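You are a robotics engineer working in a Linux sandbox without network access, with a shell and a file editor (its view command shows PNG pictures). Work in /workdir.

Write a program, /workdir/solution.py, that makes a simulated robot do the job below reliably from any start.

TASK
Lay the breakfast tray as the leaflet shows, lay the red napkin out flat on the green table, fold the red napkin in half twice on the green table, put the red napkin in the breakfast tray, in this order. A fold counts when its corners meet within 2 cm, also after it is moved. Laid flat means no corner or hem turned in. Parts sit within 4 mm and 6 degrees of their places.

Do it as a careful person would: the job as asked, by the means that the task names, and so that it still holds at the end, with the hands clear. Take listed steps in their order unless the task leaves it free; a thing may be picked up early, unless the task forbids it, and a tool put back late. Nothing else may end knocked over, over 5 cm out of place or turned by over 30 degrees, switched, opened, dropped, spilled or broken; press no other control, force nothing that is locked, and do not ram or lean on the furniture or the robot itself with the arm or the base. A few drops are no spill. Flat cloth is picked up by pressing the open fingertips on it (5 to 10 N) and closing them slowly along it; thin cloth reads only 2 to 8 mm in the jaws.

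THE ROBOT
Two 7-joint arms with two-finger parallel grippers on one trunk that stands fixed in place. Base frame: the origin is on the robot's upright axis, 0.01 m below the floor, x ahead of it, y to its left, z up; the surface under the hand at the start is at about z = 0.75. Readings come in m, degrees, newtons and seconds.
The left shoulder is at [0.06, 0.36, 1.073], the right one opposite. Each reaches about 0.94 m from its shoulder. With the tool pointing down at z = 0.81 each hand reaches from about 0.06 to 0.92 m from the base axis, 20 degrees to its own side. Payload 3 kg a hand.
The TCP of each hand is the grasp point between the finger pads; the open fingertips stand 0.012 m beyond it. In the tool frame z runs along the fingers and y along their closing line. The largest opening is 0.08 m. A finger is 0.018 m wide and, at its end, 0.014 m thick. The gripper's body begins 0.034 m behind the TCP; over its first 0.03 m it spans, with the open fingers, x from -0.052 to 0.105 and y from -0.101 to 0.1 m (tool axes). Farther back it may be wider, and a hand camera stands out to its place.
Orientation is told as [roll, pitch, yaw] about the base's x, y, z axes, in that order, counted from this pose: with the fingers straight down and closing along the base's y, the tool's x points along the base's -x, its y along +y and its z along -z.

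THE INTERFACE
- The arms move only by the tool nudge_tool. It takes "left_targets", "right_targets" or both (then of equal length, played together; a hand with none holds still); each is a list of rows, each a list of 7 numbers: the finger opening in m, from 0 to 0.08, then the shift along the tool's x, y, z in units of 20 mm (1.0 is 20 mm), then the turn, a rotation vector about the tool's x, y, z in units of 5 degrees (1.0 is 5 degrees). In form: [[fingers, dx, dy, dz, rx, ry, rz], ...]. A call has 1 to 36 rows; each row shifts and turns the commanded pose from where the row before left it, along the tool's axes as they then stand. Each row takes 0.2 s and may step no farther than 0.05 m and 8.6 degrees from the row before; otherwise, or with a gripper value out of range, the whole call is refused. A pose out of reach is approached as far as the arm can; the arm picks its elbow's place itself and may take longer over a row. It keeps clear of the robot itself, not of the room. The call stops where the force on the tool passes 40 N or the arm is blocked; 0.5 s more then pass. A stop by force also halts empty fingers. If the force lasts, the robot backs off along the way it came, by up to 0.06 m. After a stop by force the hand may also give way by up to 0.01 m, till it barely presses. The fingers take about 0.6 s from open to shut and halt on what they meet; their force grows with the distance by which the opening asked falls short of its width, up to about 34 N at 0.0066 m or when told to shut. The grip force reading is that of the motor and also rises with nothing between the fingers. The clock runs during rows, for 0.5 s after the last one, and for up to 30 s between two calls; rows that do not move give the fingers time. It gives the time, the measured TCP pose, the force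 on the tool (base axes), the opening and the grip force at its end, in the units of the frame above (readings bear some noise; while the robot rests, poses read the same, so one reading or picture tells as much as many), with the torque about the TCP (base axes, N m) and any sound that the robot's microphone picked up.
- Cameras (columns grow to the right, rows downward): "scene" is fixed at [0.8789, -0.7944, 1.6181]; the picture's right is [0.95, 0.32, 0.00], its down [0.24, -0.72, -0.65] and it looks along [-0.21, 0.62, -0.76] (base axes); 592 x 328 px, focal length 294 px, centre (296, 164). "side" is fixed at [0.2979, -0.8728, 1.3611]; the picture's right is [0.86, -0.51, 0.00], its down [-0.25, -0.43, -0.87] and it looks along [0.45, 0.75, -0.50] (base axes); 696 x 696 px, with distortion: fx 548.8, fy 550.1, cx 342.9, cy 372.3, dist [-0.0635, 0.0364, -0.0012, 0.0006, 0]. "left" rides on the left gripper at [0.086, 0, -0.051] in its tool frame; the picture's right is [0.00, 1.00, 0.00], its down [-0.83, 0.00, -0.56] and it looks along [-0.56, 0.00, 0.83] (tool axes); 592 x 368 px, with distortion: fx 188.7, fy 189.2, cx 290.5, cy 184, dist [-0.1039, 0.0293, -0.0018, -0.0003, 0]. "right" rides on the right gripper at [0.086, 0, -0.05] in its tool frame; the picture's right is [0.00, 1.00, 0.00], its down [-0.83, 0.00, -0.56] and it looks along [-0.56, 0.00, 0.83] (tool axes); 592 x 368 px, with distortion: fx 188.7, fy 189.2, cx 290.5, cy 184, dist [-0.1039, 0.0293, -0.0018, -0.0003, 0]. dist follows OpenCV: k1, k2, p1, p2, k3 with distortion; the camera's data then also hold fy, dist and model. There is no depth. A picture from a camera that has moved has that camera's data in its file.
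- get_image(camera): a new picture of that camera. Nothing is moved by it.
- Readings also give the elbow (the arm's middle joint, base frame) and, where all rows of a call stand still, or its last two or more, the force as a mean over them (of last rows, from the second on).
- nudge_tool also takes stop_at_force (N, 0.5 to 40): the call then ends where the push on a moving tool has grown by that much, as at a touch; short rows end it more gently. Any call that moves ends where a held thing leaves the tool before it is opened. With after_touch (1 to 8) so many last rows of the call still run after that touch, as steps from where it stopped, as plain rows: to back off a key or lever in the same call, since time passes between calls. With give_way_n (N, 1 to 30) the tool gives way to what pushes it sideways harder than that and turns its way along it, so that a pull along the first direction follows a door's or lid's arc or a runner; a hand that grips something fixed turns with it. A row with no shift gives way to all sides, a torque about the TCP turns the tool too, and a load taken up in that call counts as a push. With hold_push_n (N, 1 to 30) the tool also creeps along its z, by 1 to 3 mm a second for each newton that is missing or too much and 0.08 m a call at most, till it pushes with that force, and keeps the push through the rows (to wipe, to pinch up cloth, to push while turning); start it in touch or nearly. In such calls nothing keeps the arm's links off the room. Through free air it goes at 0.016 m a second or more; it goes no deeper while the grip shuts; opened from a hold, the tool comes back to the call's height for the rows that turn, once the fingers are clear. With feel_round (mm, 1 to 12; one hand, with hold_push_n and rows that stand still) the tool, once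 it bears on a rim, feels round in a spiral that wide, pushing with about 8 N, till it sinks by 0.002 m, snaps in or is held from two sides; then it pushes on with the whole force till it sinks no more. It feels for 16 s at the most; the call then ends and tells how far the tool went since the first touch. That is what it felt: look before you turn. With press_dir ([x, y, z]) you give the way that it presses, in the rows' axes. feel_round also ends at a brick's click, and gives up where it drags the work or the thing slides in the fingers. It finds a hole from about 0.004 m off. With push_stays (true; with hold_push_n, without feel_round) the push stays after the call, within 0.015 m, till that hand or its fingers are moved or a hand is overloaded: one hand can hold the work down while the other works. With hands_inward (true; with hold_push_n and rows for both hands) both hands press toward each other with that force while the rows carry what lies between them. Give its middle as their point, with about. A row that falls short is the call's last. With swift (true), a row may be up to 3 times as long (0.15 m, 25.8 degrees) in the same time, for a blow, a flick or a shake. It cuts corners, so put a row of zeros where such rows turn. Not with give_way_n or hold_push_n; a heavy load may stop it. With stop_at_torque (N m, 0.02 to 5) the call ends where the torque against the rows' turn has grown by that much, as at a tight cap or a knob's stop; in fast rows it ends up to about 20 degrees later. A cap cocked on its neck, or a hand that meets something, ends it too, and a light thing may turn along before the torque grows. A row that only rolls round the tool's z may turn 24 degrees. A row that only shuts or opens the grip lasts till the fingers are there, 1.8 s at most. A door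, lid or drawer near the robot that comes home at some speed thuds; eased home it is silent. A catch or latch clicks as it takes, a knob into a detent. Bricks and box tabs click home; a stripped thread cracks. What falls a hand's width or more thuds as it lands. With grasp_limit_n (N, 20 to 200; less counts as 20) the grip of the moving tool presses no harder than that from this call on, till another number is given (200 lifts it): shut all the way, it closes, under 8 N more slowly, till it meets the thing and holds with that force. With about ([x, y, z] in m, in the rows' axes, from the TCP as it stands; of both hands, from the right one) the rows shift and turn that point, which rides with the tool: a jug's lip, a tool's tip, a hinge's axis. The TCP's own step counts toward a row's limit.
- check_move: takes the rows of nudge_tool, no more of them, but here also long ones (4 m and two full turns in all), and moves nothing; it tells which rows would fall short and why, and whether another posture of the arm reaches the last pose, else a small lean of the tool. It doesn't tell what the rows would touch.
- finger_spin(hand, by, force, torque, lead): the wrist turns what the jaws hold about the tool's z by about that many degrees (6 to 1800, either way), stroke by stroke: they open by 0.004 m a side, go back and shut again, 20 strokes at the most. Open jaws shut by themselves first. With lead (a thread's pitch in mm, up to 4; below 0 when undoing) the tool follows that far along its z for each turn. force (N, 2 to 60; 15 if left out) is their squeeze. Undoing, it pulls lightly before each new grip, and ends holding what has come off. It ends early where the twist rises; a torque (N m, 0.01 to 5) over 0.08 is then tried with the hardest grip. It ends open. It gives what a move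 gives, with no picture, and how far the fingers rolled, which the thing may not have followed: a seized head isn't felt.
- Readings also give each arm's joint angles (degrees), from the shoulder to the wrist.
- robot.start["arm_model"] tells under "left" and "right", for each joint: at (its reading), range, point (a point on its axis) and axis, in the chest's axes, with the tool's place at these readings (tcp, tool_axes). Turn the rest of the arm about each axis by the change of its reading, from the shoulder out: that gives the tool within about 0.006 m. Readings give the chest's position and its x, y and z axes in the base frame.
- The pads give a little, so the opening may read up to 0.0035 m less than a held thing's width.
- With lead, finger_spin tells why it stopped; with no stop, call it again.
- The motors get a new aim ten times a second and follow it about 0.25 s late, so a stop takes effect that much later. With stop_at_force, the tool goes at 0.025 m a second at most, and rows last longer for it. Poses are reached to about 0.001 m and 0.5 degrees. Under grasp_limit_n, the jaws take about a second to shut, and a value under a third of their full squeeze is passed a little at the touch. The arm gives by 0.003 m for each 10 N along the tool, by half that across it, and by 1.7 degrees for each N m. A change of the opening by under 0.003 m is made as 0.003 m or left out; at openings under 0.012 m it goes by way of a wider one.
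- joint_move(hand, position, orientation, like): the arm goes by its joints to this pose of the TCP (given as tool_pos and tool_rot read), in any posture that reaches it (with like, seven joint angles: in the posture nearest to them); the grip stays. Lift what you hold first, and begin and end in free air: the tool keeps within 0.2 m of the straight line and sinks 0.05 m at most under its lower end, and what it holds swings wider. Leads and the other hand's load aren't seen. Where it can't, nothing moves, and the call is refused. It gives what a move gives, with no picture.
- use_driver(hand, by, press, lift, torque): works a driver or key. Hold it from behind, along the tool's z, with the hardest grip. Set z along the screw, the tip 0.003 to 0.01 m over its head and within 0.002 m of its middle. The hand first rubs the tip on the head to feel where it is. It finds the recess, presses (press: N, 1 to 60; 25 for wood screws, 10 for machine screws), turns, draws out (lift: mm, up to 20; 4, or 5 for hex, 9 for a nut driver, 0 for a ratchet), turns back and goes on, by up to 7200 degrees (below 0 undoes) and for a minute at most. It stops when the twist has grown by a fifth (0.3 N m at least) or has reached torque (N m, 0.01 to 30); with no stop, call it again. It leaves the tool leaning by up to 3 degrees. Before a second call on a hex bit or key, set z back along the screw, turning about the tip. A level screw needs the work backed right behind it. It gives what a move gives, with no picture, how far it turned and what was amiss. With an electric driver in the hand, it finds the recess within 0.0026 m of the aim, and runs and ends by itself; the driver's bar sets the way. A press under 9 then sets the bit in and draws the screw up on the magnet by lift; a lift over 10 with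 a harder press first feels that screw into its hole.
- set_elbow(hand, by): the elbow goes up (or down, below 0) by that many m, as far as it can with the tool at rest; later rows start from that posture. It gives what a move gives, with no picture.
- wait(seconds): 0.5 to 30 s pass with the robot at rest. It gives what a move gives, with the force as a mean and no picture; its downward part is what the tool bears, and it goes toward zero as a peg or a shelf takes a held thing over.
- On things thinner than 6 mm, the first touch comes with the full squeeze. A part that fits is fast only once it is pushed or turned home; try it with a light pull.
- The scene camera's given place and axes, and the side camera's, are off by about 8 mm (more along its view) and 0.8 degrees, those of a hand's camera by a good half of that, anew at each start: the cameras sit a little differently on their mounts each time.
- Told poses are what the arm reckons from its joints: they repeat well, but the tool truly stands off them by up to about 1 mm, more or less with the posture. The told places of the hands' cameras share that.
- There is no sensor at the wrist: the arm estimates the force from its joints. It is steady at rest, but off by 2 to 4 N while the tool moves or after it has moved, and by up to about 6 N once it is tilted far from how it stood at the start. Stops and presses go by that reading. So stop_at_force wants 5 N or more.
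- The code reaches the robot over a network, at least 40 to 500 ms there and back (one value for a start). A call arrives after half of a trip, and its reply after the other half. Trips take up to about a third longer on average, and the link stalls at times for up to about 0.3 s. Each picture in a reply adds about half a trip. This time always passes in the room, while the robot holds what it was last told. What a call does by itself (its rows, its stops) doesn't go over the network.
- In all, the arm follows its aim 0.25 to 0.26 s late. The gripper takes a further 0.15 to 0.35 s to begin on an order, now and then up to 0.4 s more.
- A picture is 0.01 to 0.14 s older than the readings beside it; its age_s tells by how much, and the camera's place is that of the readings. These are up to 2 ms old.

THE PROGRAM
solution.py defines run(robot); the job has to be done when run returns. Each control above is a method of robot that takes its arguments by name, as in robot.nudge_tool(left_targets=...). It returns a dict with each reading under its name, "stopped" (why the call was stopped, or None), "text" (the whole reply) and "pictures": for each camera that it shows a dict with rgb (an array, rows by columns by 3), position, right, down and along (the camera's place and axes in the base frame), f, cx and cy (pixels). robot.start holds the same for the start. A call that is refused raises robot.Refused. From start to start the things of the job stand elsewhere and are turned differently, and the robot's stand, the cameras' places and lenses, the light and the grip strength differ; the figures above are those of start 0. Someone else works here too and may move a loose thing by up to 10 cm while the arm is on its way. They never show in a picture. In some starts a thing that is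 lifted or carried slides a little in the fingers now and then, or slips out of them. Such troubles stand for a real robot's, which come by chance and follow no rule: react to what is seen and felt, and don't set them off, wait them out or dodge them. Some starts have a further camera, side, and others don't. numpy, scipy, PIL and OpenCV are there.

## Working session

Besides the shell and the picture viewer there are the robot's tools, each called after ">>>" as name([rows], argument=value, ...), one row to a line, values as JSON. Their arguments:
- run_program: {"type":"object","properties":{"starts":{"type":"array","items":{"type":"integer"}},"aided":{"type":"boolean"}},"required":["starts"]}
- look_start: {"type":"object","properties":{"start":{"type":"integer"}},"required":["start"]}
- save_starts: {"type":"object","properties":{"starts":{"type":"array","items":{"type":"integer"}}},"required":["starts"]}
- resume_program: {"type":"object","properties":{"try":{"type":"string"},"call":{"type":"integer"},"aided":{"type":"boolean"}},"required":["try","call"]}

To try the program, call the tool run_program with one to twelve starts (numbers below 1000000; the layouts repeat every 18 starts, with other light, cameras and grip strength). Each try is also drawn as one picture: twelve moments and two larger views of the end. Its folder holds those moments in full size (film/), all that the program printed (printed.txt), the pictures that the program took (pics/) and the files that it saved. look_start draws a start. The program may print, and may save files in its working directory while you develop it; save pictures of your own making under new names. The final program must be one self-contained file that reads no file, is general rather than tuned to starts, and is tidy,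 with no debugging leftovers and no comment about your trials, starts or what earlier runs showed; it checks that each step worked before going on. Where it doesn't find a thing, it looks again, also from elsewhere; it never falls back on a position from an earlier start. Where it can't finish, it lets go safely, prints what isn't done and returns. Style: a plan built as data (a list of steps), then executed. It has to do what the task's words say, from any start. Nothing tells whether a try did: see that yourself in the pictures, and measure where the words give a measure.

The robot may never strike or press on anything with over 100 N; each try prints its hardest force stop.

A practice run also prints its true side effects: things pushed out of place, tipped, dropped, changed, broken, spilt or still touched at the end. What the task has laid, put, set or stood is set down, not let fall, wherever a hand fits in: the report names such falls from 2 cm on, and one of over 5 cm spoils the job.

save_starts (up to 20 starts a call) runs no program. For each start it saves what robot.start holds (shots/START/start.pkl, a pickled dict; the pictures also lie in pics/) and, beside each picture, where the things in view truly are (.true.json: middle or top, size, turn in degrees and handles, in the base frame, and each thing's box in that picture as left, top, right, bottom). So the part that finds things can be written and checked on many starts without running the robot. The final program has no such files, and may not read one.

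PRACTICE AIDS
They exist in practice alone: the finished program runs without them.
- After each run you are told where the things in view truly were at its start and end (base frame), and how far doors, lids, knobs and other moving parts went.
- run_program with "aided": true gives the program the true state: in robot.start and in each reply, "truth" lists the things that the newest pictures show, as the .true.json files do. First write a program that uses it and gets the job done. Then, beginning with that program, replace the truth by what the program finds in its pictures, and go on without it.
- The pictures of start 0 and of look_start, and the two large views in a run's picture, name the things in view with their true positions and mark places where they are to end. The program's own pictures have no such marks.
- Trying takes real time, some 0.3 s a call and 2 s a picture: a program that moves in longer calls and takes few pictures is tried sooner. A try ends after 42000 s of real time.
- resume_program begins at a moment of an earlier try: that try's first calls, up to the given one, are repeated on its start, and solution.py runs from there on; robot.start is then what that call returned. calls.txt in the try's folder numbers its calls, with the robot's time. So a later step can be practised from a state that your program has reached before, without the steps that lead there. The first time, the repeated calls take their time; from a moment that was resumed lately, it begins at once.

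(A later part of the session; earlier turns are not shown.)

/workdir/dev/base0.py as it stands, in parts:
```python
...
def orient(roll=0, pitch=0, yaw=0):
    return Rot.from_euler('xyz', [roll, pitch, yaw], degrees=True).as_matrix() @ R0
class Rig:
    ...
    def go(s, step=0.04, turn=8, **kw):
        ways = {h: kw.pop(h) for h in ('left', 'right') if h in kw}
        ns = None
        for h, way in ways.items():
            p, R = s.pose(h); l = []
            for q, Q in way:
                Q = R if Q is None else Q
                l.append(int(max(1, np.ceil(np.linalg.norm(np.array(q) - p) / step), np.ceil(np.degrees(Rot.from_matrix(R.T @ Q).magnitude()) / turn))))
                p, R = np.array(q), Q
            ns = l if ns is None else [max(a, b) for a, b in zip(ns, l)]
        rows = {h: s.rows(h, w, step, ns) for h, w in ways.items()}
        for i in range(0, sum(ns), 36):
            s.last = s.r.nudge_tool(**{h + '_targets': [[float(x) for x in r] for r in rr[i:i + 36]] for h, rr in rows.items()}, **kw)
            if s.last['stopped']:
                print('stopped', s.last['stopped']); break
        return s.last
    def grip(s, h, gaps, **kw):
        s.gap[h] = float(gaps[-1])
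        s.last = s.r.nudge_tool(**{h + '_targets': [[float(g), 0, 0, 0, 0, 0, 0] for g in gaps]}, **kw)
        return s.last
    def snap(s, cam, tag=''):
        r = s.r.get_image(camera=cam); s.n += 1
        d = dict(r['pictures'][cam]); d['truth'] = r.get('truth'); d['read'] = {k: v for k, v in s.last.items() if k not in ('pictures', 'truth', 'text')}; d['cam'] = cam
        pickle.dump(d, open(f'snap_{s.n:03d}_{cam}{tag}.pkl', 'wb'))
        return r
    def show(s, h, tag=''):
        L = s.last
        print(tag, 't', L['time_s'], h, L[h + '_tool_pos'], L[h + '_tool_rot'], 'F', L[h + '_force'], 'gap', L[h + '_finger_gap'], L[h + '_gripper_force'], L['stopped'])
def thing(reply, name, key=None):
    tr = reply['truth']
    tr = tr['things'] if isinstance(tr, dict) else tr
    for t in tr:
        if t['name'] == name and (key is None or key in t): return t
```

>>> run_program(starts=[2], aided=true)

```text
start 2: the program ran to its end; ended at 35 s after 18 calls; force stops 0; side effects: none; picture: runs/003_start2/film.png
truly, at the start (base frame, m): blue juice glass middle [0.755, 0.413, 0.78], turned 133.0 degrees; white egg cup middle [0.455, 0.335, 0.765], turned -88.0 degrees; small honey jar middle [0.609, 0.254, 0.762], turned -82.0 degrees; salt shaker middle [0.509, 0.405, 0.771], turned 140.0 degrees; white egg middle [0.595, 0.382, 0.759], turned 120.0 degrees; red napkin middle [0.642, 0.093, 0.761], its own corners [[0.568, 0.149, 0.748], [0.549, 0.065, 0.745], [0.634, 0.053, 0.764], [0.702, 0.159, 0.739]], 26% lying open; green table top [0.727, 0.054, 0.739], turned -80.0 degrees; breakfast tray top [0.6, -0.297, 0.745], turned -80.0 degrees; egg rest middle [0.411, 0.416, 0.746], turned -80.0 degrees; breakfast tray leaflet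 middle [0.958, -0.16, 0.872], turned -77.0 degrees; breakfast tray middle [0.633, -0.291, 0.748], turned -80.0 degrees
truly, at the end (base frame, m): blue juice glass middle [0.755, 0.413, 0.78], turned 133.0 degrees; white egg cup middle [0.455, 0.335, 0.765], turned -88.0 degrees; small honey jar middle [0.609, 0.254, 0.762], turned -82.0 degrees; salt shaker middle [0.509, 0.405, 0.771], turned 140.0 degrees; white egg middle [0.595, 0.382, 0.759], turned 120.0 degrees; red napkin middle [0.642, 0.093, 0.761], its own corners [[0.568, 0.149, 0.748], [0.549, 0.065, 0.745], [0.634, 0.053, 0.764], [0.702, 0.159, 0.739]], 26% lying open; green table top [0.727, 0.054, 0.739], turned -80.0 degrees; breakfast tray top [0.6, -0.297, 0.745], turned -80.0 degrees; breakfast tray middle [0.633, -0.291, 0.748], turned -80.0 degrees; egg rest middle [0.411, 0.416, 0.746], turned -80.0 degrees; breakfast tray leaflet middle [0.958, -0.16, 0.872], turned -77.0 degrees
_top_z': [0.738, 0.78]}, {'name': 'red napkin', 'centre': [0.642, 0.093, 0.761], 'corners': [[0.531, 0.126, 0.741], [0.563, 0.025, 0.756], [0.783, 0.054, 0.767], [0.76, 0.169, 0.739]], 'top_z': 0.805, 'own_corners': [[0.568, 0.149, 0.748], [0.549, 0.065, 0.745], [0.634, 0.053, 0.764], [0.702, 0.159, 0.739]], 'lies_open': 0.26}, {'name': 'green table', 'top': [0.727, 0.054, 0.739], 'size': [0.96, 0.68], 'yaw': -80.0}, {'name': 'breakfast tray', 'top': [0.6, -0.297, 0.745], 'size': [0.236, 0.236], 'yaw': -80.0}, {'name': 'egg rest', 'centre': [0.411, 0.416, 0.746], 'size': [0.056, 0.056, 0.014], 'yaw': -80.0, 'tilt': 0, 'foot_top_z': [0.739, 0.753]}, {'name': 'breakfast tray', 'centre': [0.633, -0.291, 0.748], 'size': [0.248, 0.316, 0.018], 'yaw': -80.0, 'tilt': 0, 'foot_top_z': [0.739, 0.757]}, {'name': 'breakfast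 tray leaflet', 'centre': [0.958, -0.16, 0.872], 'size': [0.42, 0.193, 0.265], 'yaw': -77.0, 'tilt': 0, 'foot_top_z': [0.739, 1.004]}], 'pictures': {}}
wait5 3.19469952583313
 t 26.6 right [0.5193, -0.1066, 0.7753] [0.1, 0.0, -0.1] F [0.2, -0.2, 1.1] gap 0.08 0.1 None
stopped stopped in row 16 (right hand): the force on the tool changed by as much as was asked; the commanded pose now lies on the row's line, as far along as the tool got
time_s: 30.7
left_tool_pos: [0.4702, 0.4297, 0.9902]
left_tool_rot: [0.3, 2.3, 0.0]
left_force: [1.3, -0.8, -0.2]
left_moment: [0.01, 0.0, -0.03]
left_finger_gap: 0.08
left_gripper_force: 0.2
left_joint angles: [-4.0, -15.0, -5.5, 147.6, -2.7, 49.7, -7.4]
left_elbow: [0.057, 0.3681, 1.399]
right_tool_pos: [0.5195, -0.1062, 0.7514]
right_tool_rot: [0.0, 0.0, -0.1]
right_force: [0.4, -0.2, 1.8]
right_moment: [-0.08, -0.06, -0.03]
right_finger_gap: 0.08
right_gripper_force: 0.1
right_joint angles: [36.3, 32.3, -6.0, 129.4, 10.2, 18.7, 21.7]
right_elbow: [0.2571, -0.226, 1.296]
right joints allow a turn about the tool's z of: [130.0, -280.0]
chest position: [0.0, 0.0, 1.0729]
chest axes: [[1.0, 0.0, 0.0], [0.0, 1.0, 0.0], [0.0, 0.0, 1.0]]
stopped in row 16 (right hand): the force on the tool changed by as much as was asked; the commanded pose now lies on the row's line, as far along as the tool got 2.5907468795776367 0.739
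 t 32.3 right [0.5196, -0.1062, 0.7514] [0.1, 0.0, -0.1] F [0.4, -0.3, 1.5] gap 0.08 0.0 None
 t 33.8 right [0.5196, -0.1062, 0.7514] [0.1, 0.0, -0.1] F [0.3, -0.2, 1.7] gap 0.08 0.0 None
[ 0.52  -0.107  0.775] t 34.9 right [0.5195, -0.1076, 0.775] [0.1, 0.0, -0.1] F [0.0, 0.1, -1.2] gap 0.08 0.1 None
```

```bash
cd /workdir; ls -R runs/003_start2 | head -60; cut -c1-400 runs/003_start2/printed.txt | grep -v -E "^(left|right|chest)_|^chest" | head -40; cat runs/003_start2/calls.txt | cut -c1-200
```

```text
runs/003_start2:
calls.txt
film
film.png
pics
printed.txt
snap_001_right.pkl
snap_002_left.pkl
snap_003_right.pkl
snap_004_right.pkl
snap_005_right.pkl
snap_006_right.pkl
solution.py

runs/003_start2/film:
00_0s.png
01_6s.png
02_6s.png
03_12s.png
04_12s.png
05_17s.png
06_17s.png
07_23s.png
08_23s.png
09_31s.png
10_31s.png
11_35s.png

runs/003_start2/pics:
000_left.json
000_left.png
000_right.json
000_right.png
000_scene.json
000_scene.png
000_side.json
000_side.png
002_right.json
002_right.png
003_left.json
003_left.png
006_right.json
006_right.png
008_right.json
008_right.png
011_right.json
011_right.png
013_right.json
013_right.png
<class 'list'>
1.6310875415802002 dict_keys(['stopped', 'text', 'time_s', 'left_tool_pos', 'left_tool_rot', 'left_force', 'left_moment', 'left_finger_gap', 'left_gripper_force', 'left_joint angles', 'left_elbow', 'right_tool_pos', 'right_tool_rot', 'right_force', 'right_moment', 'right_finger_gap', 'right_gripper_force', 'right_joint angles', 'right_elbow', "left joints allow a turn about the tool's z of", "righ
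time_s: 2.5
left joints allow a turn about the tool's z of: [210.0, -110.0]
right joints allow a turn about the tool's z of: [130.0, -230.0]
0.5904130935668945 dict_keys(['stopped', 'text', 'taken', 'truth', 'pictures']) taken
 t 5.5 right [0.7497, -0.2969, 0.8057] [0.2, 0.4, 0.1] F [-0.8, -0.9, 0.7] gap 0.08 0.0 None
 t 9.1 right [0.5502, -0.2965, 0.8934] [-0.1, -30.0, 0.1] F [-0.9, 0.0, -0.7] gap 0.08 0.0 None
 t 12.3 right [0.6501, -0.2977, 0.8954] [0.1, 29.6, -0.1] F [0.1, -1.2, -1.4] gap 0.08 0.1 None
 t 16.3 right [0.6663, -0.0025, 0.922] [0.1, 29.9, 0.0] F [0.3, 0.3, -0.1] gap 0.08 0.1 None
0.47237300872802734 {'stopped': None, 'text': 'right hand would fall short: row 1 (row 1: the arm is stretched; short by 0.399 m and 0.0 degrees; no clear posture reaches the last pose from here)', 'right hand would fall short': 'row 1 (row 1: the arm is stretched; short by 0.399 m and 0.0 degrees; no clear posture reaches the last pose from here)', 'truth': [{'name': 'blue juice glass', 'centre':
wait5 3.19469952583313
 t 26.6 right [0.5193, -0.1066, 0.7753] [0.1, 0.0, -0.1] F [0.2, -0.2, 1.1] gap 0.08 0.1 None
stopped stopped in row 16 (right hand): the force on the tool changed by as much as was asked; the commanded pose now lies on the row's line, as far along as the tool got
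time_s: 30.7
right joints allow a turn about the tool's z of: [130.0, -280.0]
stopped in row 16 (right hand): the force on the tool changed by as much as was asked; the commanded pose now lies on the row's line, as far along as the tool got 2.5907468795776367 0.739
 t 32.3 right [0.5196, -0.1062, 0.7514] [0.1, 0.0, -0.1] F [0.4, -0.3, 1.5] gap 0.08 0.0 None
 t 33.8 right [0.5196, -0.1062, 0.7514] [0.1, 0.0, -0.1] F [0.3, -0.2, 1.7] gap 0.08 0.0 None
[ 0.52  -0.107  0.775] t 34.9 right [0.5195, -0.1076, 0.775] [0.1, 0.0, -0.1] F [0.0, 0.1, -1.2] gap 0.08 0.1 None
1 2.5 s nudge_tool
2 3.0 s get_image
3 3.6 s get_image
4 5.5 s nudge_tool
5 6.0 s get_image
6 9.1 s nudge_tool
7 9.5 s get_image
8 12.3 s nudge_tool
9 12.7 s get_image
10 16.3 s nudge_tool
11 16.8 s get_image
12 17.4 s check_move
13 23.3 s wait
14 26.6 s nudge_tool
15 30.7 s nudge_tool
16 32.3 s nudge_tool
17 33.8 s nudge_tool
18 34.9 s nudge_tool
```

```bash
cd /workdir && cat > mont.py <<'E'
import sys,glob
from PIL import Image
def mont(files,out,cols=2,scale=1.0):
    ims=[Image.open(f).convert('RGB') if isinstance(f,str) else Image.fromarray(f) for f in files]
    ims=[i.resize((int(i.width*scale),int(i.height*scale)),Image.BICUBIC) for i in ims]
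    w=max(i.width for i in ims);h=max(i.height for i in ims)
    M=Image.new('RGB',(w*min(cols,len(ims)),h*((len(ims)+cols-1)//cols)))
    for k,i in enumerate(ims): M.paste(i,((k%cols)*w,(k//cols)*h))
    M.save(out)
if __name__=='__main__':
    mont(sys.argv[3:],'/workdir/pics/a.png',int(sys.argv[1]),float(sys.argv[2]))
E
python3 mont.py 2 1.5 runs/003_start2/pics/0{02,03,06,08,11,13}*.png
```

```text
(no output)
```

View /workdir/pics/a.png

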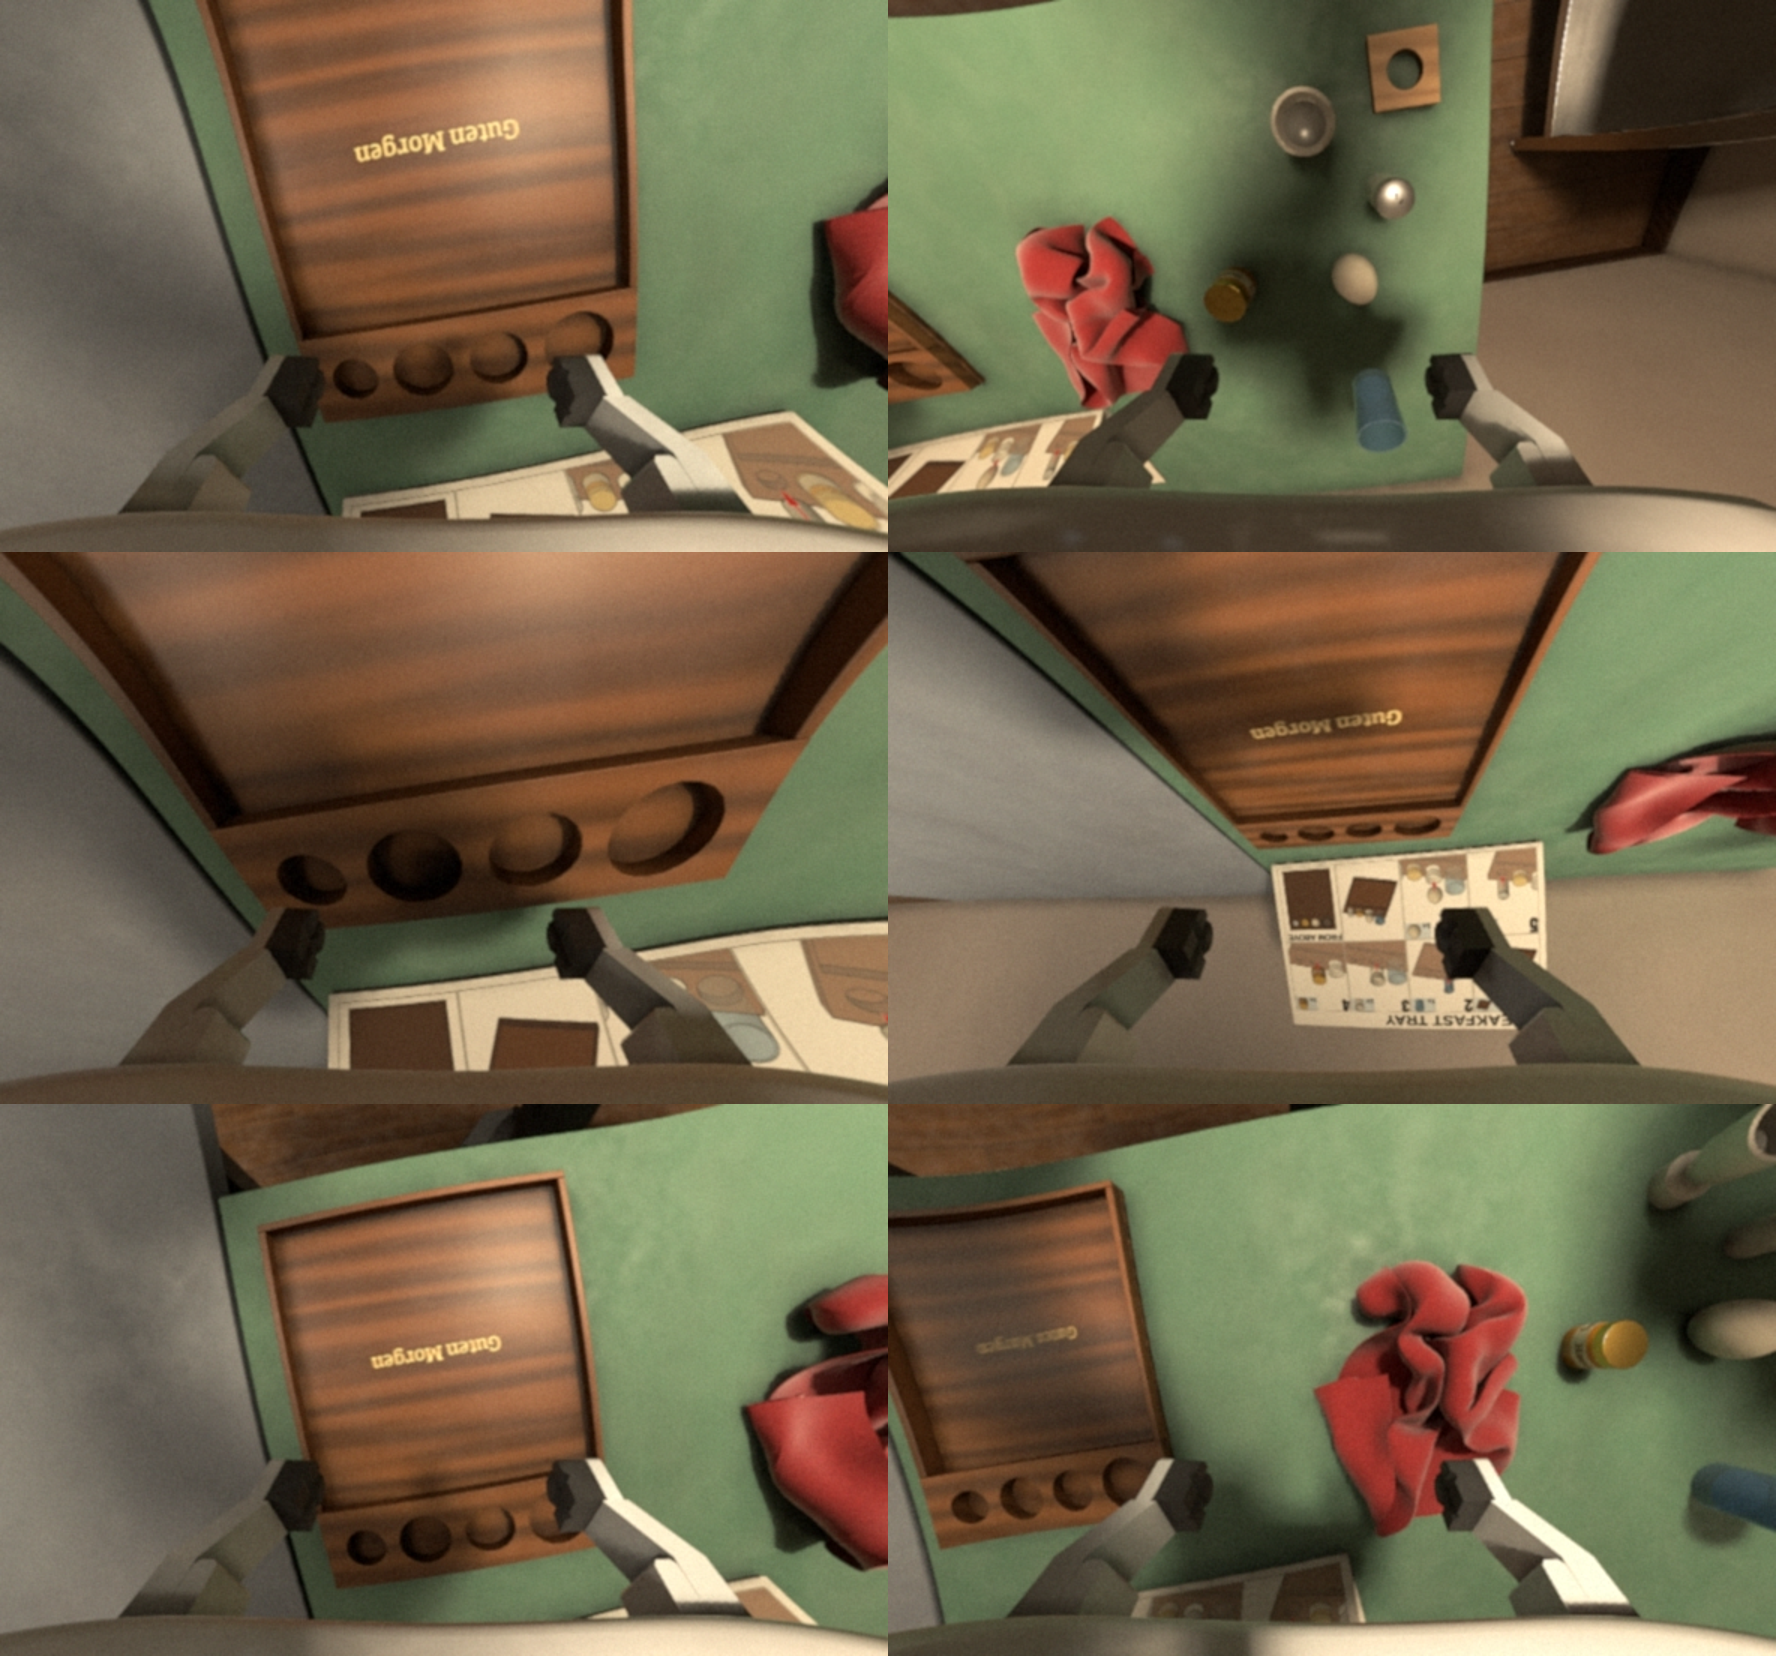

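```bash
cd /workdir && cat >> dev/base0.py <<'E'
def extra(r):
    return [l for l in r['text'].split('\n') if not l.startswith(('left_', 'right_', 'chest', 'time_s', 'left joints', 'right joints'))]
E
cat > dev/e2.py <<'E'
def run(robot):
    g = Rig(robot)
    N = thing(robot.start, 'red napkin'); C = np.array(N['own_corners'])
    z0 = thing(robot.start, 'green table')['top'][2]
    c = C[0]
    r = g.go(right=[([0.45, -0.35, 1.0], orient())], left=[([c[0], c[1], z0 + 0.12], orient(0, 0, 0))]); print(extra(r))
    g.snap('left')
    g.grip('left', [0.04] * 3)
    g.go(left=[([c[0], c[1]-0.015, z0 + 0.03], None)], step=0.02); g.show('left')
    r = g.go(left=[([c[0], c[1]-0.015, z0 + 0.005], None)], step=0.002, stop_at_force=6); g.show('left')
    g.snap('left')
    r = g.grip('left', [0.04]*3 + list(np.linspace(0.04, 0, 11)) + [0, 0], hold_push_n=7); g.show('left'); print(extra(r))
    g.snap('left')
    t=time.time()
    r = g.go(left=[([c[0], c[1]-0.015, z0 + 0.06], None), ([0.52, -0.05, z0 + 0.55], None)], step=0.02); g.show('left'); print(extra(r), time.time()-t)
    r = g.snap('left'); print(thing(r, 'red napkin'))
    r = g.go(right=[([0.52, -0.3, z0+0.2], orient(0, -30, 90))]); print(extra(r))
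    r = g.snap('right'); print(thing(r, 'red napkin'))
    g.snap('side'); g.snap('scene')
E
cat dev/base0.py dev/e2.py > solution.py
```

```text
(no output)
```

>>> run_program(starts=[3], aided=true)

```text
start 3: the program ran to its end; ended at 26 s after 14 calls; force stops 0; side effects: red napkin is still touched; picture: runs/004_start3/film.png
truly, at the start (base frame, m): blue juice glass middle [0.718, 0.259, 0.786], turned -34.0 degrees; white egg cup middle [0.408, 0.208, 0.771], turned -177.0 degrees; small honey jar middle [0.521, 0.165, 0.768], turned 128.0 degrees; salt shaker middle [0.303, 0.174, 0.777], turned 156.0 degrees; white egg middle [0.591, 0.225, 0.765], turned -167.0 degrees; red napkin middle [0.551, -0.111, 0.767], its own corners [[0.526, 0.005, 0.765], [0.463, -0.12, 0.748], [0.529, -0.16, 0.769], [0.643, -0.103, 0.745]], 26% lying open; green table top [0.6, -0.063, 0.745], turned -87.0 degrees; breakfast tray top [0.432, -0.397, 0.751], turned -87.0 degrees; breakfast tray leaflet middle [0.792, -0.306, 0.877], turned -89.0 degrees; breakfast tray middle [0.466, -0.395, 0.754], turned -87.0 degrees
truly, at the end (base frame, m): blue juice glass middle [0.718, 0.259, 0.786], turned -34.0 degrees; white egg cup middle [0.408, 0.208, 0.771], turned -177.0 degrees; small honey jar middle [0.521, 0.165, 0.768], turned 128.0 degrees; salt shaker middle [0.303, 0.174, 0.777], turned 156.0 degrees; white egg middle [0.591, 0.225, 0.765], turned -167.0 degrees; red napkin middle [0.536, -0.048, 1.012], its own corners [[0.533, -0.051, 1.293], [0.528, -0.019, 0.929], [0.445, 0.02, 0.832], [0.527, -0.053, 0.936]], 11% lying open; green table top [0.6, -0.063, 0.745], turned -87.0 degrees; breakfast tray top [0.432, -0.397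, 0.751], turned -87.0 degrees; breakfast tray middle [0.466, -0.395, 0.754], turned -87.0 degrees; breakfast tray leaflet middle [0.792, -0.306, 0.877], turned -89.0 degrees
[]
 t 6.2 left [0.5266, -0.0103, 0.7753] [0.0, 0.0, 0.1] F [0.7, 1.3, -1.2] gap 0.04 0.1 None
stopped stopped in row 12 (left hand): the force on the tool changed by as much as was asked; the commanded pose now lies on the row's line, as far along as the tool got
 t 9.4 left [0.527, -0.0102, 0.759] [-0.1, 0.0, 0.1] F [0.1, 0.7, 2.5] gap 0.04 0.1 stopped in row 12 (left hand): the force on the tool changed by as much as was asked; the commanded pose now lies on the row's line, as far along as the tool got
 t 14.3 left [0.5268, -0.0112, 0.7589] [-0.4, -0.2, -0.2] F [-0.1, -2.2, 6.8] gap 0.0014 26.9 None
[]
 t 21.0 left [0.5213, -0.0512, 1.2907] [0.1, 0.1, -0.2] F [1.2, -1.1, -1.7] gap 0.0013 26.8 None
[] 16.036359310150146
{'name': 'red napkin', 'centre': [0.537, -0.051, 1.012], 'corners': [[0.424, -0.028, 0.828], [0.594, -0.125, 0.904], [0.603, -0.026, 0.911], [0.492, 0.008, 0.832]], 'top_z': 1.293, 'own_corners': [[0.533, -0.051, 1.293], [0.515, -0.015, 0.93], [0.424, -0.028, 0.828], [0.526, -0.054, 0.936]], 'lies_open': 0.12}
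[]
{'name': 'red napkin', 'centre': [0.536, -0.048, 1.012], 'corners': [[0.482, -0.056, 0.843], [0.578, -0.136, 0.911], [0.597, -0.012, 0.915], [0.449, 0.025, 0.833]], 'top_z': 1.293, 'own_corners': [[0.533, -0.051, 1.293], [0.53, -0.019, 0.929], [0.449, 0.025, 0.833], [0.528, -0.053, 0.936]], 'lies_open': 0.12}
```

```bash
cd /workdir && python3 mont.py 3 1 $(ls runs/004_start3/pics/*.png | grep -v 000_ | tail -6)
```

```text
(no output)
```

View /workdir/pics/a.png

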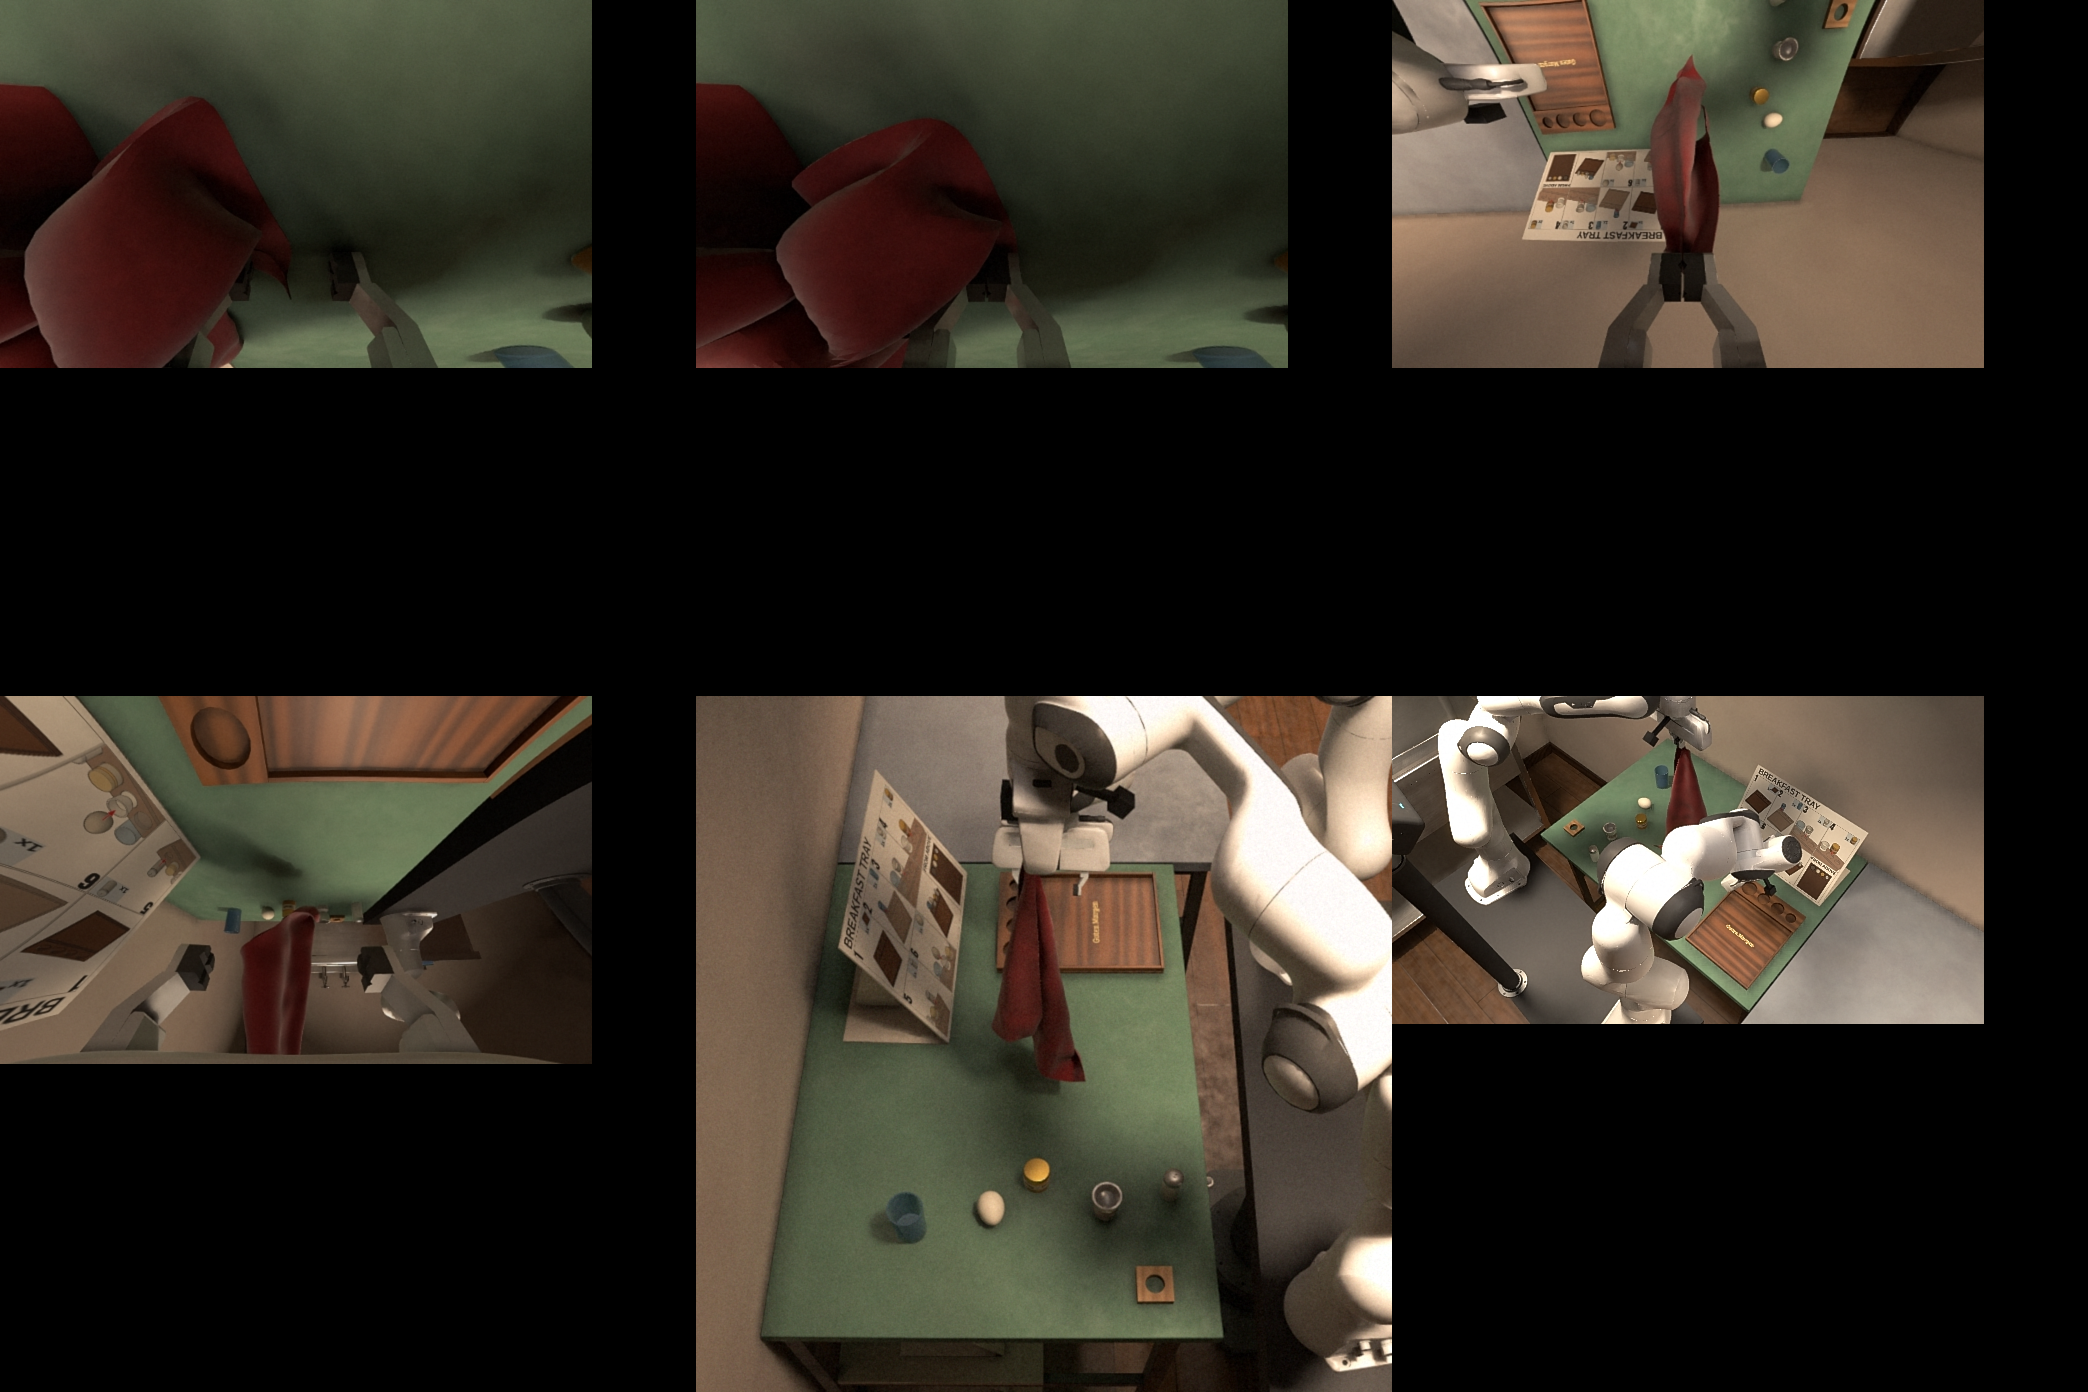

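```bash
cd /workdir && python3 - <<'E'
s=open('dev/base0.py').read()
s=s.replace("""            if s.last['stopped']:
                print('stopped', s.last['stopped']); break""","""            if extra(s.last) and 'stop_at_force' not in kw: print('EXTRA', extra(s.last))
            if s.last['stopped']: break""")
open('dev/base0.py','w').write(s)
E
cat > dev/e3.py <<'E'
def run(robot):
    g = Rig(robot)
    tb = thing(robot.start, 'green table'); c = np.array(tb['top']); z0 = c[2]; ty = tb['yaw'] + 90
    A = Rot.from_euler('z', ty, degrees=True).as_matrix()
    tray = np.array(thing(robot.start, 'breakfast tray', 'top')['top'])
    x = min(c[0] - 0.08, 0.56)
    g.go(right=[([x, c[1] - 0.22, z0 + 0.36], orient(0, 20, 0))], left=[([x, c[1] + 0.28, z0 + 0.36], orient(0, 20, 0))])
    g.snap('right', '_survey'); g.snap('left', '_survey')
    g.go(right=[(tray + A @ [0.06, 0, 0.15], orient(0, 15, ty))], left=[([x, c[1] + 0.38, z0 + 0.22], orient(0, 12, 0))]); g.snap('right', '_tray'); g.snap('left', '_survey')
    g.go(right=[(tray + A @ [0.155, 0.0, 0.08], orient(0, 0, ty))], left=[([x, c[1] + 0.2, z0 + 0.22], orient(0, 12, 0))]); g.snap('right', '_tray'); g.snap('left', '_survey')
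    g.go(right=[(tray + A @ [0.155, 0.07, 0.08], orient(0, 0, ty + 85))]); g.snap('right', '_tray')
    g.go(right=[(tray + A @ [0.06, 0.03, 0.17], orient(0, 25, ty + 90))]); g.snap('right', '_tray')
    g.go(right=[(tray + A @ [0.03, 0.0, 0.12], orient(0, 10, ty + 170))]); g.snap('right', '_tray')
    g.go(right=[(tray + A @ [0.03, -0.1, 0.3], orient(0, 0, ty + 90))])
    for i, n in enumerate(['blue juice glass', 'white egg cup', 'small honey jar', 'salt shaker', 'white egg']):
        p = np.array(thing(robot.start, n)['centre']); p[2] = z0 + 0.12
        d = p[:2] - [0.06, 0.36]; L = np.linalg.norm(d)
        if L > 0.76: p[:2] -= d / L * (L - 0.76)
        g.go(left=[(p, orient(0, 0, [0, -40, 0, -40, 0][i]))]); g.snap('left', '_part%d' % i)
    g.go(left=[(p - [0, 0, 0.02], orient(0, 0, -90))]); g.snap('left', '_part4')
E
cat dev/base0.py dev/e3.py > solution.py
```

```text
(no output)
```

>>> run_program(starts=[0,1,5,6,13,15], aided=true)

```text
start 0: the program ran to its end; ended at 40 s after 28 calls; force stops 0; side effects: none; picture: runs/005_start0/film.png
truly, at the start (base frame, m): blue juice glass middle [0.636, 0.372, 0.791], turned 84.0 degrees; white egg cup middle [0.741, 0.224, 0.776], turned 115.0 degrees; small honey jar middle [0.476, 0.151, 0.773], turned 161.0 degrees; salt shaker middle [0.774, 0.345, 0.782], turned -172.0 degrees; white egg middle [0.527, 0.315, 0.77], turned -96.0 degrees; red napkin middle [0.654, 0.116, 0.771], its own corners [[0.615, 0.212, 0.75], [0.565, 0.089, 0.754], [0.684, -0.049, 0.75], [0.732, 0.235, 0.807]], 33% lying open; green table top [0.765, 0.029, 0.75], turned -89.0 degrees; breakfast tray top [0.586, -0.299, 0.756], turned -89.0 degrees; egg rest middle [0.509, 0.435, 0.757],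 turned -89.0 degrees; breakfast tray middle [0.62, -0.299, 0.759], turned -89.0 degrees
truly, at the end (base frame, m): blue juice glass middle [0.636, 0.372, 0.791], turned 84.0 degrees; white egg cup middle [0.741, 0.224, 0.776], turned 115.0 degrees; small honey jar middle [0.476, 0.151, 0.773], turned 161.0 degrees; salt shaker middle [0.774, 0.345, 0.782], turned -172.0 degrees; white egg middle [0.527, 0.315, 0.77], turned -96.0 degrees; red napkin middle [0.654, 0.116, 0.771], its own corners [[0.615, 0.212, 0.75], [0.565, 0.089, 0.754], [0.684, -0.049, 0.75], [0.732, 0.235, 0.807]], 33% lying open; green table top [0.765, 0.029, 0.75], turned -89.0 degrees; breakfast tray top [0.586, -0.299, 0.756], turned -89.0 degrees; egg rest middle [0.509, 0.435, 0.757], turned -89.0 degrees; breakfast tray middle [0.62, -0.299, 0.759], turned -89.0 degrees; breakfast tray leaflet middle [0.965, -0.214, 0.882], turned -88.0 degrees

start 1: the program ran to its end; ended at 35 s after 28 calls; force stops 0; side effects: none; picture: runs/005_start1/film.png
truly, at the start (base frame, m): blue juice glass middle [0.432, -0.012, 0.784], turned -88.0 degrees; white egg cup middle [0.528, 0.131, 0.769], turned -163.0 degrees; small honey jar middle [0.364, 0.11, 0.766], turned -6.0 degrees; salt shaker middle [0.704, 0.238, 0.775], turned -78.0 degrees; white egg middle [0.684, 0.071, 0.762], turned 84.0 degrees; red napkin middle [0.61, -0.161, 0.763], its own corners [[0.535, -0.102, 0.744], [0.519, -0.187, 0.747], [0.594, -0.206, 0.767], [0.702, -0.129, 0.743]], 27% lying open; green table top [0.661, -0.168, 0.743], turned -78.0 degrees; breakfast tray top [0.546, -0.524, 0.749], turned -78.0 degrees; breakfast tray middle [0.579, -0.517, 0.752], turned -78.0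 degrees; egg rest middle [0.333, 0.183, 0.75], turned -78.0 degrees
truly, at the end (base frame, m): blue juice glass middle [0.432, -0.012, 0.784], turned -88.0 degrees; white egg cup middle [0.528, 0.131, 0.769], turned -163.0 degrees; small honey jar middle [0.364, 0.11, 0.766], turned -6.0 degrees; salt shaker middle [0.704, 0.238, 0.775], turned -78.0 degrees; white egg middle [0.684, 0.071, 0.762], turned 84.0 degrees; red napkin middle [0.61, -0.161, 0.763], its own corners [[0.535, -0.102, 0.744], [0.519, -0.187, 0.747], [0.594, -0.206, 0.767], [0.702, -0.129, 0.743]], 27% lying open; breakfast tray top [0.546, -0.524, 0.749], turned -78.0 degrees; breakfast tray middle [0.579, -0.517, 0.752], turned -78.0 degrees; egg rest middle [0.333, 0.183, 0.75], turned -78.0 degrees; breakfast tray leaflet middle [0.883, -0.365, 0.875], turned -80.0 degrees

start 5: the program ran to its end; ended at 32 s after 28 calls; force stops 0; side effects: none; picture: runs/005_start5/film.png
truly, at the start (base frame, m): blue juice glass middle [0.608, 0.106, 0.788], turned 62.0 degrees; white egg cup middle [0.808, 0.169, 0.773], turned 113.0 degrees; small honey jar middle [0.694, 0.242, 0.77], turned -146.0 degrees; salt shaker middle [0.564, 0.214, 0.779], turned -49.0 degrees; white egg middle [0.412, 0.123, 0.767], turned 116.0 degrees; red napkin middle [0.566, -0.08, 0.768], its own corners [[0.534, 0.011, 0.751], [0.477, -0.071, 0.75], [0.527, -0.112, 0.773], [0.64, -0.084, 0.748]], 25% lying open; green table top [0.666, -0.147, 0.747], turned -101.0 degrees; breakfast tray top [0.422, -0.43, 0.753], turned -101.0 degrees; breakfast tray middle [0.456, -0.437, 0.756], turned -101.0 degrees; breakfast tray leaflet middle [0.816, -0.408, 0.88], turned -103.0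 degrees; egg rest middle [0.5, 0.304, 0.754], turned -101.0 degrees
truly, at the end (base frame, m): blue juice glass middle [0.608, 0.106, 0.788], turned 62.0 degrees; white egg cup middle [0.808, 0.169, 0.773], turned 113.0 degrees; small honey jar middle [0.694, 0.242, 0.77], turned -146.0 degrees; salt shaker middle [0.564, 0.214, 0.779], turned -49.0 degrees; white egg middle [0.412, 0.123, 0.767], turned 116.0 degrees; red napkin middle [0.566, -0.08, 0.768], its own corners [[0.534, 0.011, 0.751], [0.477, -0.071, 0.75], [0.527, -0.112, 0.773], [0.64, -0.084, 0.748]], 25% lying open; green table top [0.666, -0.147, 0.747], turned -101.0 degrees; breakfast tray top [0.422, -0.43, 0.753], turned -101.0 degrees; egg rest middle [0.5, 0.304, 0.754], turned -101.0 degrees; breakfast tray middle [0.456, -0.437, 0.756], turned -101.0 degrees

start 6: the program ran to its end; ended at 35 s after 28 calls; force stops 0; side effects: none; picture: runs/005_start6/film.png
truly, at the start (base frame, m): blue juice glass middle [0.812, -0.028, 0.777], turned 33.0 degrees; white egg cup middle [0.561, 0.148, 0.762], turned -75.0 degrees; small honey jar middle [0.54, 0.062, 0.759], turned -172.0 degrees; salt shaker middle [0.746, 0.219, 0.768], turned 164.0 degrees; white egg middle [0.477, 0.208, 0.756], turned 14.0 degrees; red napkin middle [0.666, -0.08, 0.76], its own corners [[0.629, 0.014, 0.737], [0.575, -0.072, 0.739], [0.631, -0.118, 0.788], [0.732, -0.069, 0.737]], 25% lying open; green table top [0.704, -0.141, 0.736], turned -100.0 degrees; breakfast tray top [0.468, -0.431, 0.742], turned -100.0 degrees; egg rest middle [0.526, 0.305, 0.743], turned -100.0 degrees; breakfast tray middle [0.502, -0.437, 0.745], turned -100.0 degrees
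truly, at the end (base frame, m): blue juice glass middle [0.812, -0.028, 0.777], turned 33.0 degrees; white egg cup middle [0.473, 0.106, 0.762], turned -65.0 degrees; small honey jar middle [0.54, 0.062, 0.759], turned -172.0 degrees; salt shaker middle [0.746, 0.219, 0.768], turned 164.0 degrees; white egg middle [0.477, 0.208, 0.756], turned 14.0 degrees; red napkin middle [0.666, -0.08, 0.76], its own corners [[0.629, 0.014, 0.737], [0.575, -0.072, 0.739], [0.631, -0.118, 0.788], [0.732, -0.069, 0.737]], 25% lying open; green table top [0.704, -0.141, 0.736], turned -100.0 degrees; breakfast tray top [0.468, -0.431, 0.742], turned -100.0 degrees; egg rest middle [0.526, 0.305, 0.743], turned -100.0 degrees; breakfast tray middle [0.502, -0.437, 0.745], turned -100.0 degrees

start 13: the program ran to its end; ended at 32 s after 28 calls; force stops 0; side effects: none; picture: runs/005_start13/film.png
truly, at the start (base frame, m): blue juice glass middle [0.501, 0.172, 0.784], turned -94.0 degrees; white egg cup middle [0.742, 0.306, 0.769], turned 131.0 degrees; small honey jar middle [0.677, 0.501, 0.766], turned 96.0 degrees; salt shaker middle [0.489, 0.397, 0.775], turned 104.0 degrees; white egg middle [0.442, 0.244, 0.763], turned 108.0 degrees; red napkin middle [0.569, 0.08, 0.766], its own corners [[0.497, 0.145, 0.744], [0.503, 0.043, 0.747], [0.58, -0.041, 0.744], [0.648, 0.176, 0.744]], 29% lying open; green table top [0.722, 0.068, 0.743], turned -85.0 degrees; breakfast tray top [0.564, -0.271, 0.749], turned -85.0 degrees; egg rest middle [0.439, 0.456, 0.75], turned -85.0 degrees; breakfast tray middle [0.598, -0.268, 0.752], turned -85.0 degrees
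truly, at the end (base frame, m): blue juice glass middle [0.501, 0.172, 0.784], turned -94.0 degrees; white egg cup middle [0.742, 0.306, 0.769], turned 131.0 degrees; small honey jar middle [0.677, 0.501, 0.766], turned 96.0 degrees; salt shaker middle [0.489, 0.397, 0.775], turned 104.0 degrees; white egg middle [0.442, 0.244, 0.763], turned 108.0 degrees; red napkin middle [0.569, 0.08, 0.766], its own corners [[0.497, 0.145, 0.744], [0.503, 0.043, 0.747], [0.58, -0.041, 0.744], [0.648, 0.176, 0.744]], 29% lying open; green table top [0.722, 0.068, 0.743], turned -85.0 degrees; breakfast tray top [0.564, -0.271, 0.749], turned -85.0 degrees; egg rest middle [0.439, 0.456, 0.75], turned -85.0 degrees; breakfast tray middle [0.598, -0.268, 0.752], turned -85.0 degrees

start 15: the program ran to its end; ended at 34 s after 28 calls; force stops 0; side effects: none; picture: runs/005_start15/film.png
truly, at the start (base frame, m): blue juice glass middle [0.639, 0.323, 0.773], turned -174.0 degrees; white egg cup middle [0.704, 0.16, 0.758], turned -148.0 degrees; small honey jar middle [0.525, 0.039, 0.755], turned -19.0 degrees; salt shaker middle [0.877, 0.16, 0.764], turned 178.0 degrees; white egg middle [0.528, 0.249, 0.768], turned -64.0 degrees; red napkin middle [0.647, -0.036, 0.754], its own corners [[0.616, 0.055, 0.733], [0.547, -0.042, 0.739], [0.621, -0.082, 0.758], [0.754, 0.003, 0.733]], 26% lying open; green table top [0.765, -0.103, 0.732], turned -96.0 degrees; breakfast tray top [0.55, -0.408, 0.738], turned -96.0 degrees; egg rest middle [0.528, 0.249, 0.739], turned -64.0 degrees; breakfast tray middle [0.584, -0.412, 0.741], turned -96.0 degrees; breakfast tray leaflet middle [0.975, -0.359, 0.865], turned -95.0 degrees
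truly, at the end (base frame, m): blue juice glass middle [0.639, 0.323, 0.773], turned -174.0 degrees; white egg cup middle [0.704, 0.16, 0.758], turned -148.0 degrees; small honey jar middle [0.525, 0.039, 0.755], turned -19.0 degrees; salt shaker middle [0.877, 0.16, 0.764], turned 178.0 degrees; white egg middle [0.528, 0.249, 0.768], turned -64.0 degrees; red napkin middle [0.647, -0.036, 0.754], its own corners [[0.616, 0.055, 0.733], [0.547, -0.042, 0.739], [0.621, -0.082, 0.758], [0.754, 0.003, 0.733]], 26% lying open; green table top [0.765, -0.103, 0.732], turned -96.0 degrees; breakfast tray top [0.55, -0.408, 0.738], turned -96.0 degrees; egg rest middle [0.528, 0.249, 0.739], turned -64.0 degrees; breakfast tray middle [0.584, -0.412, 0.741], turned -96.0 degrees
```

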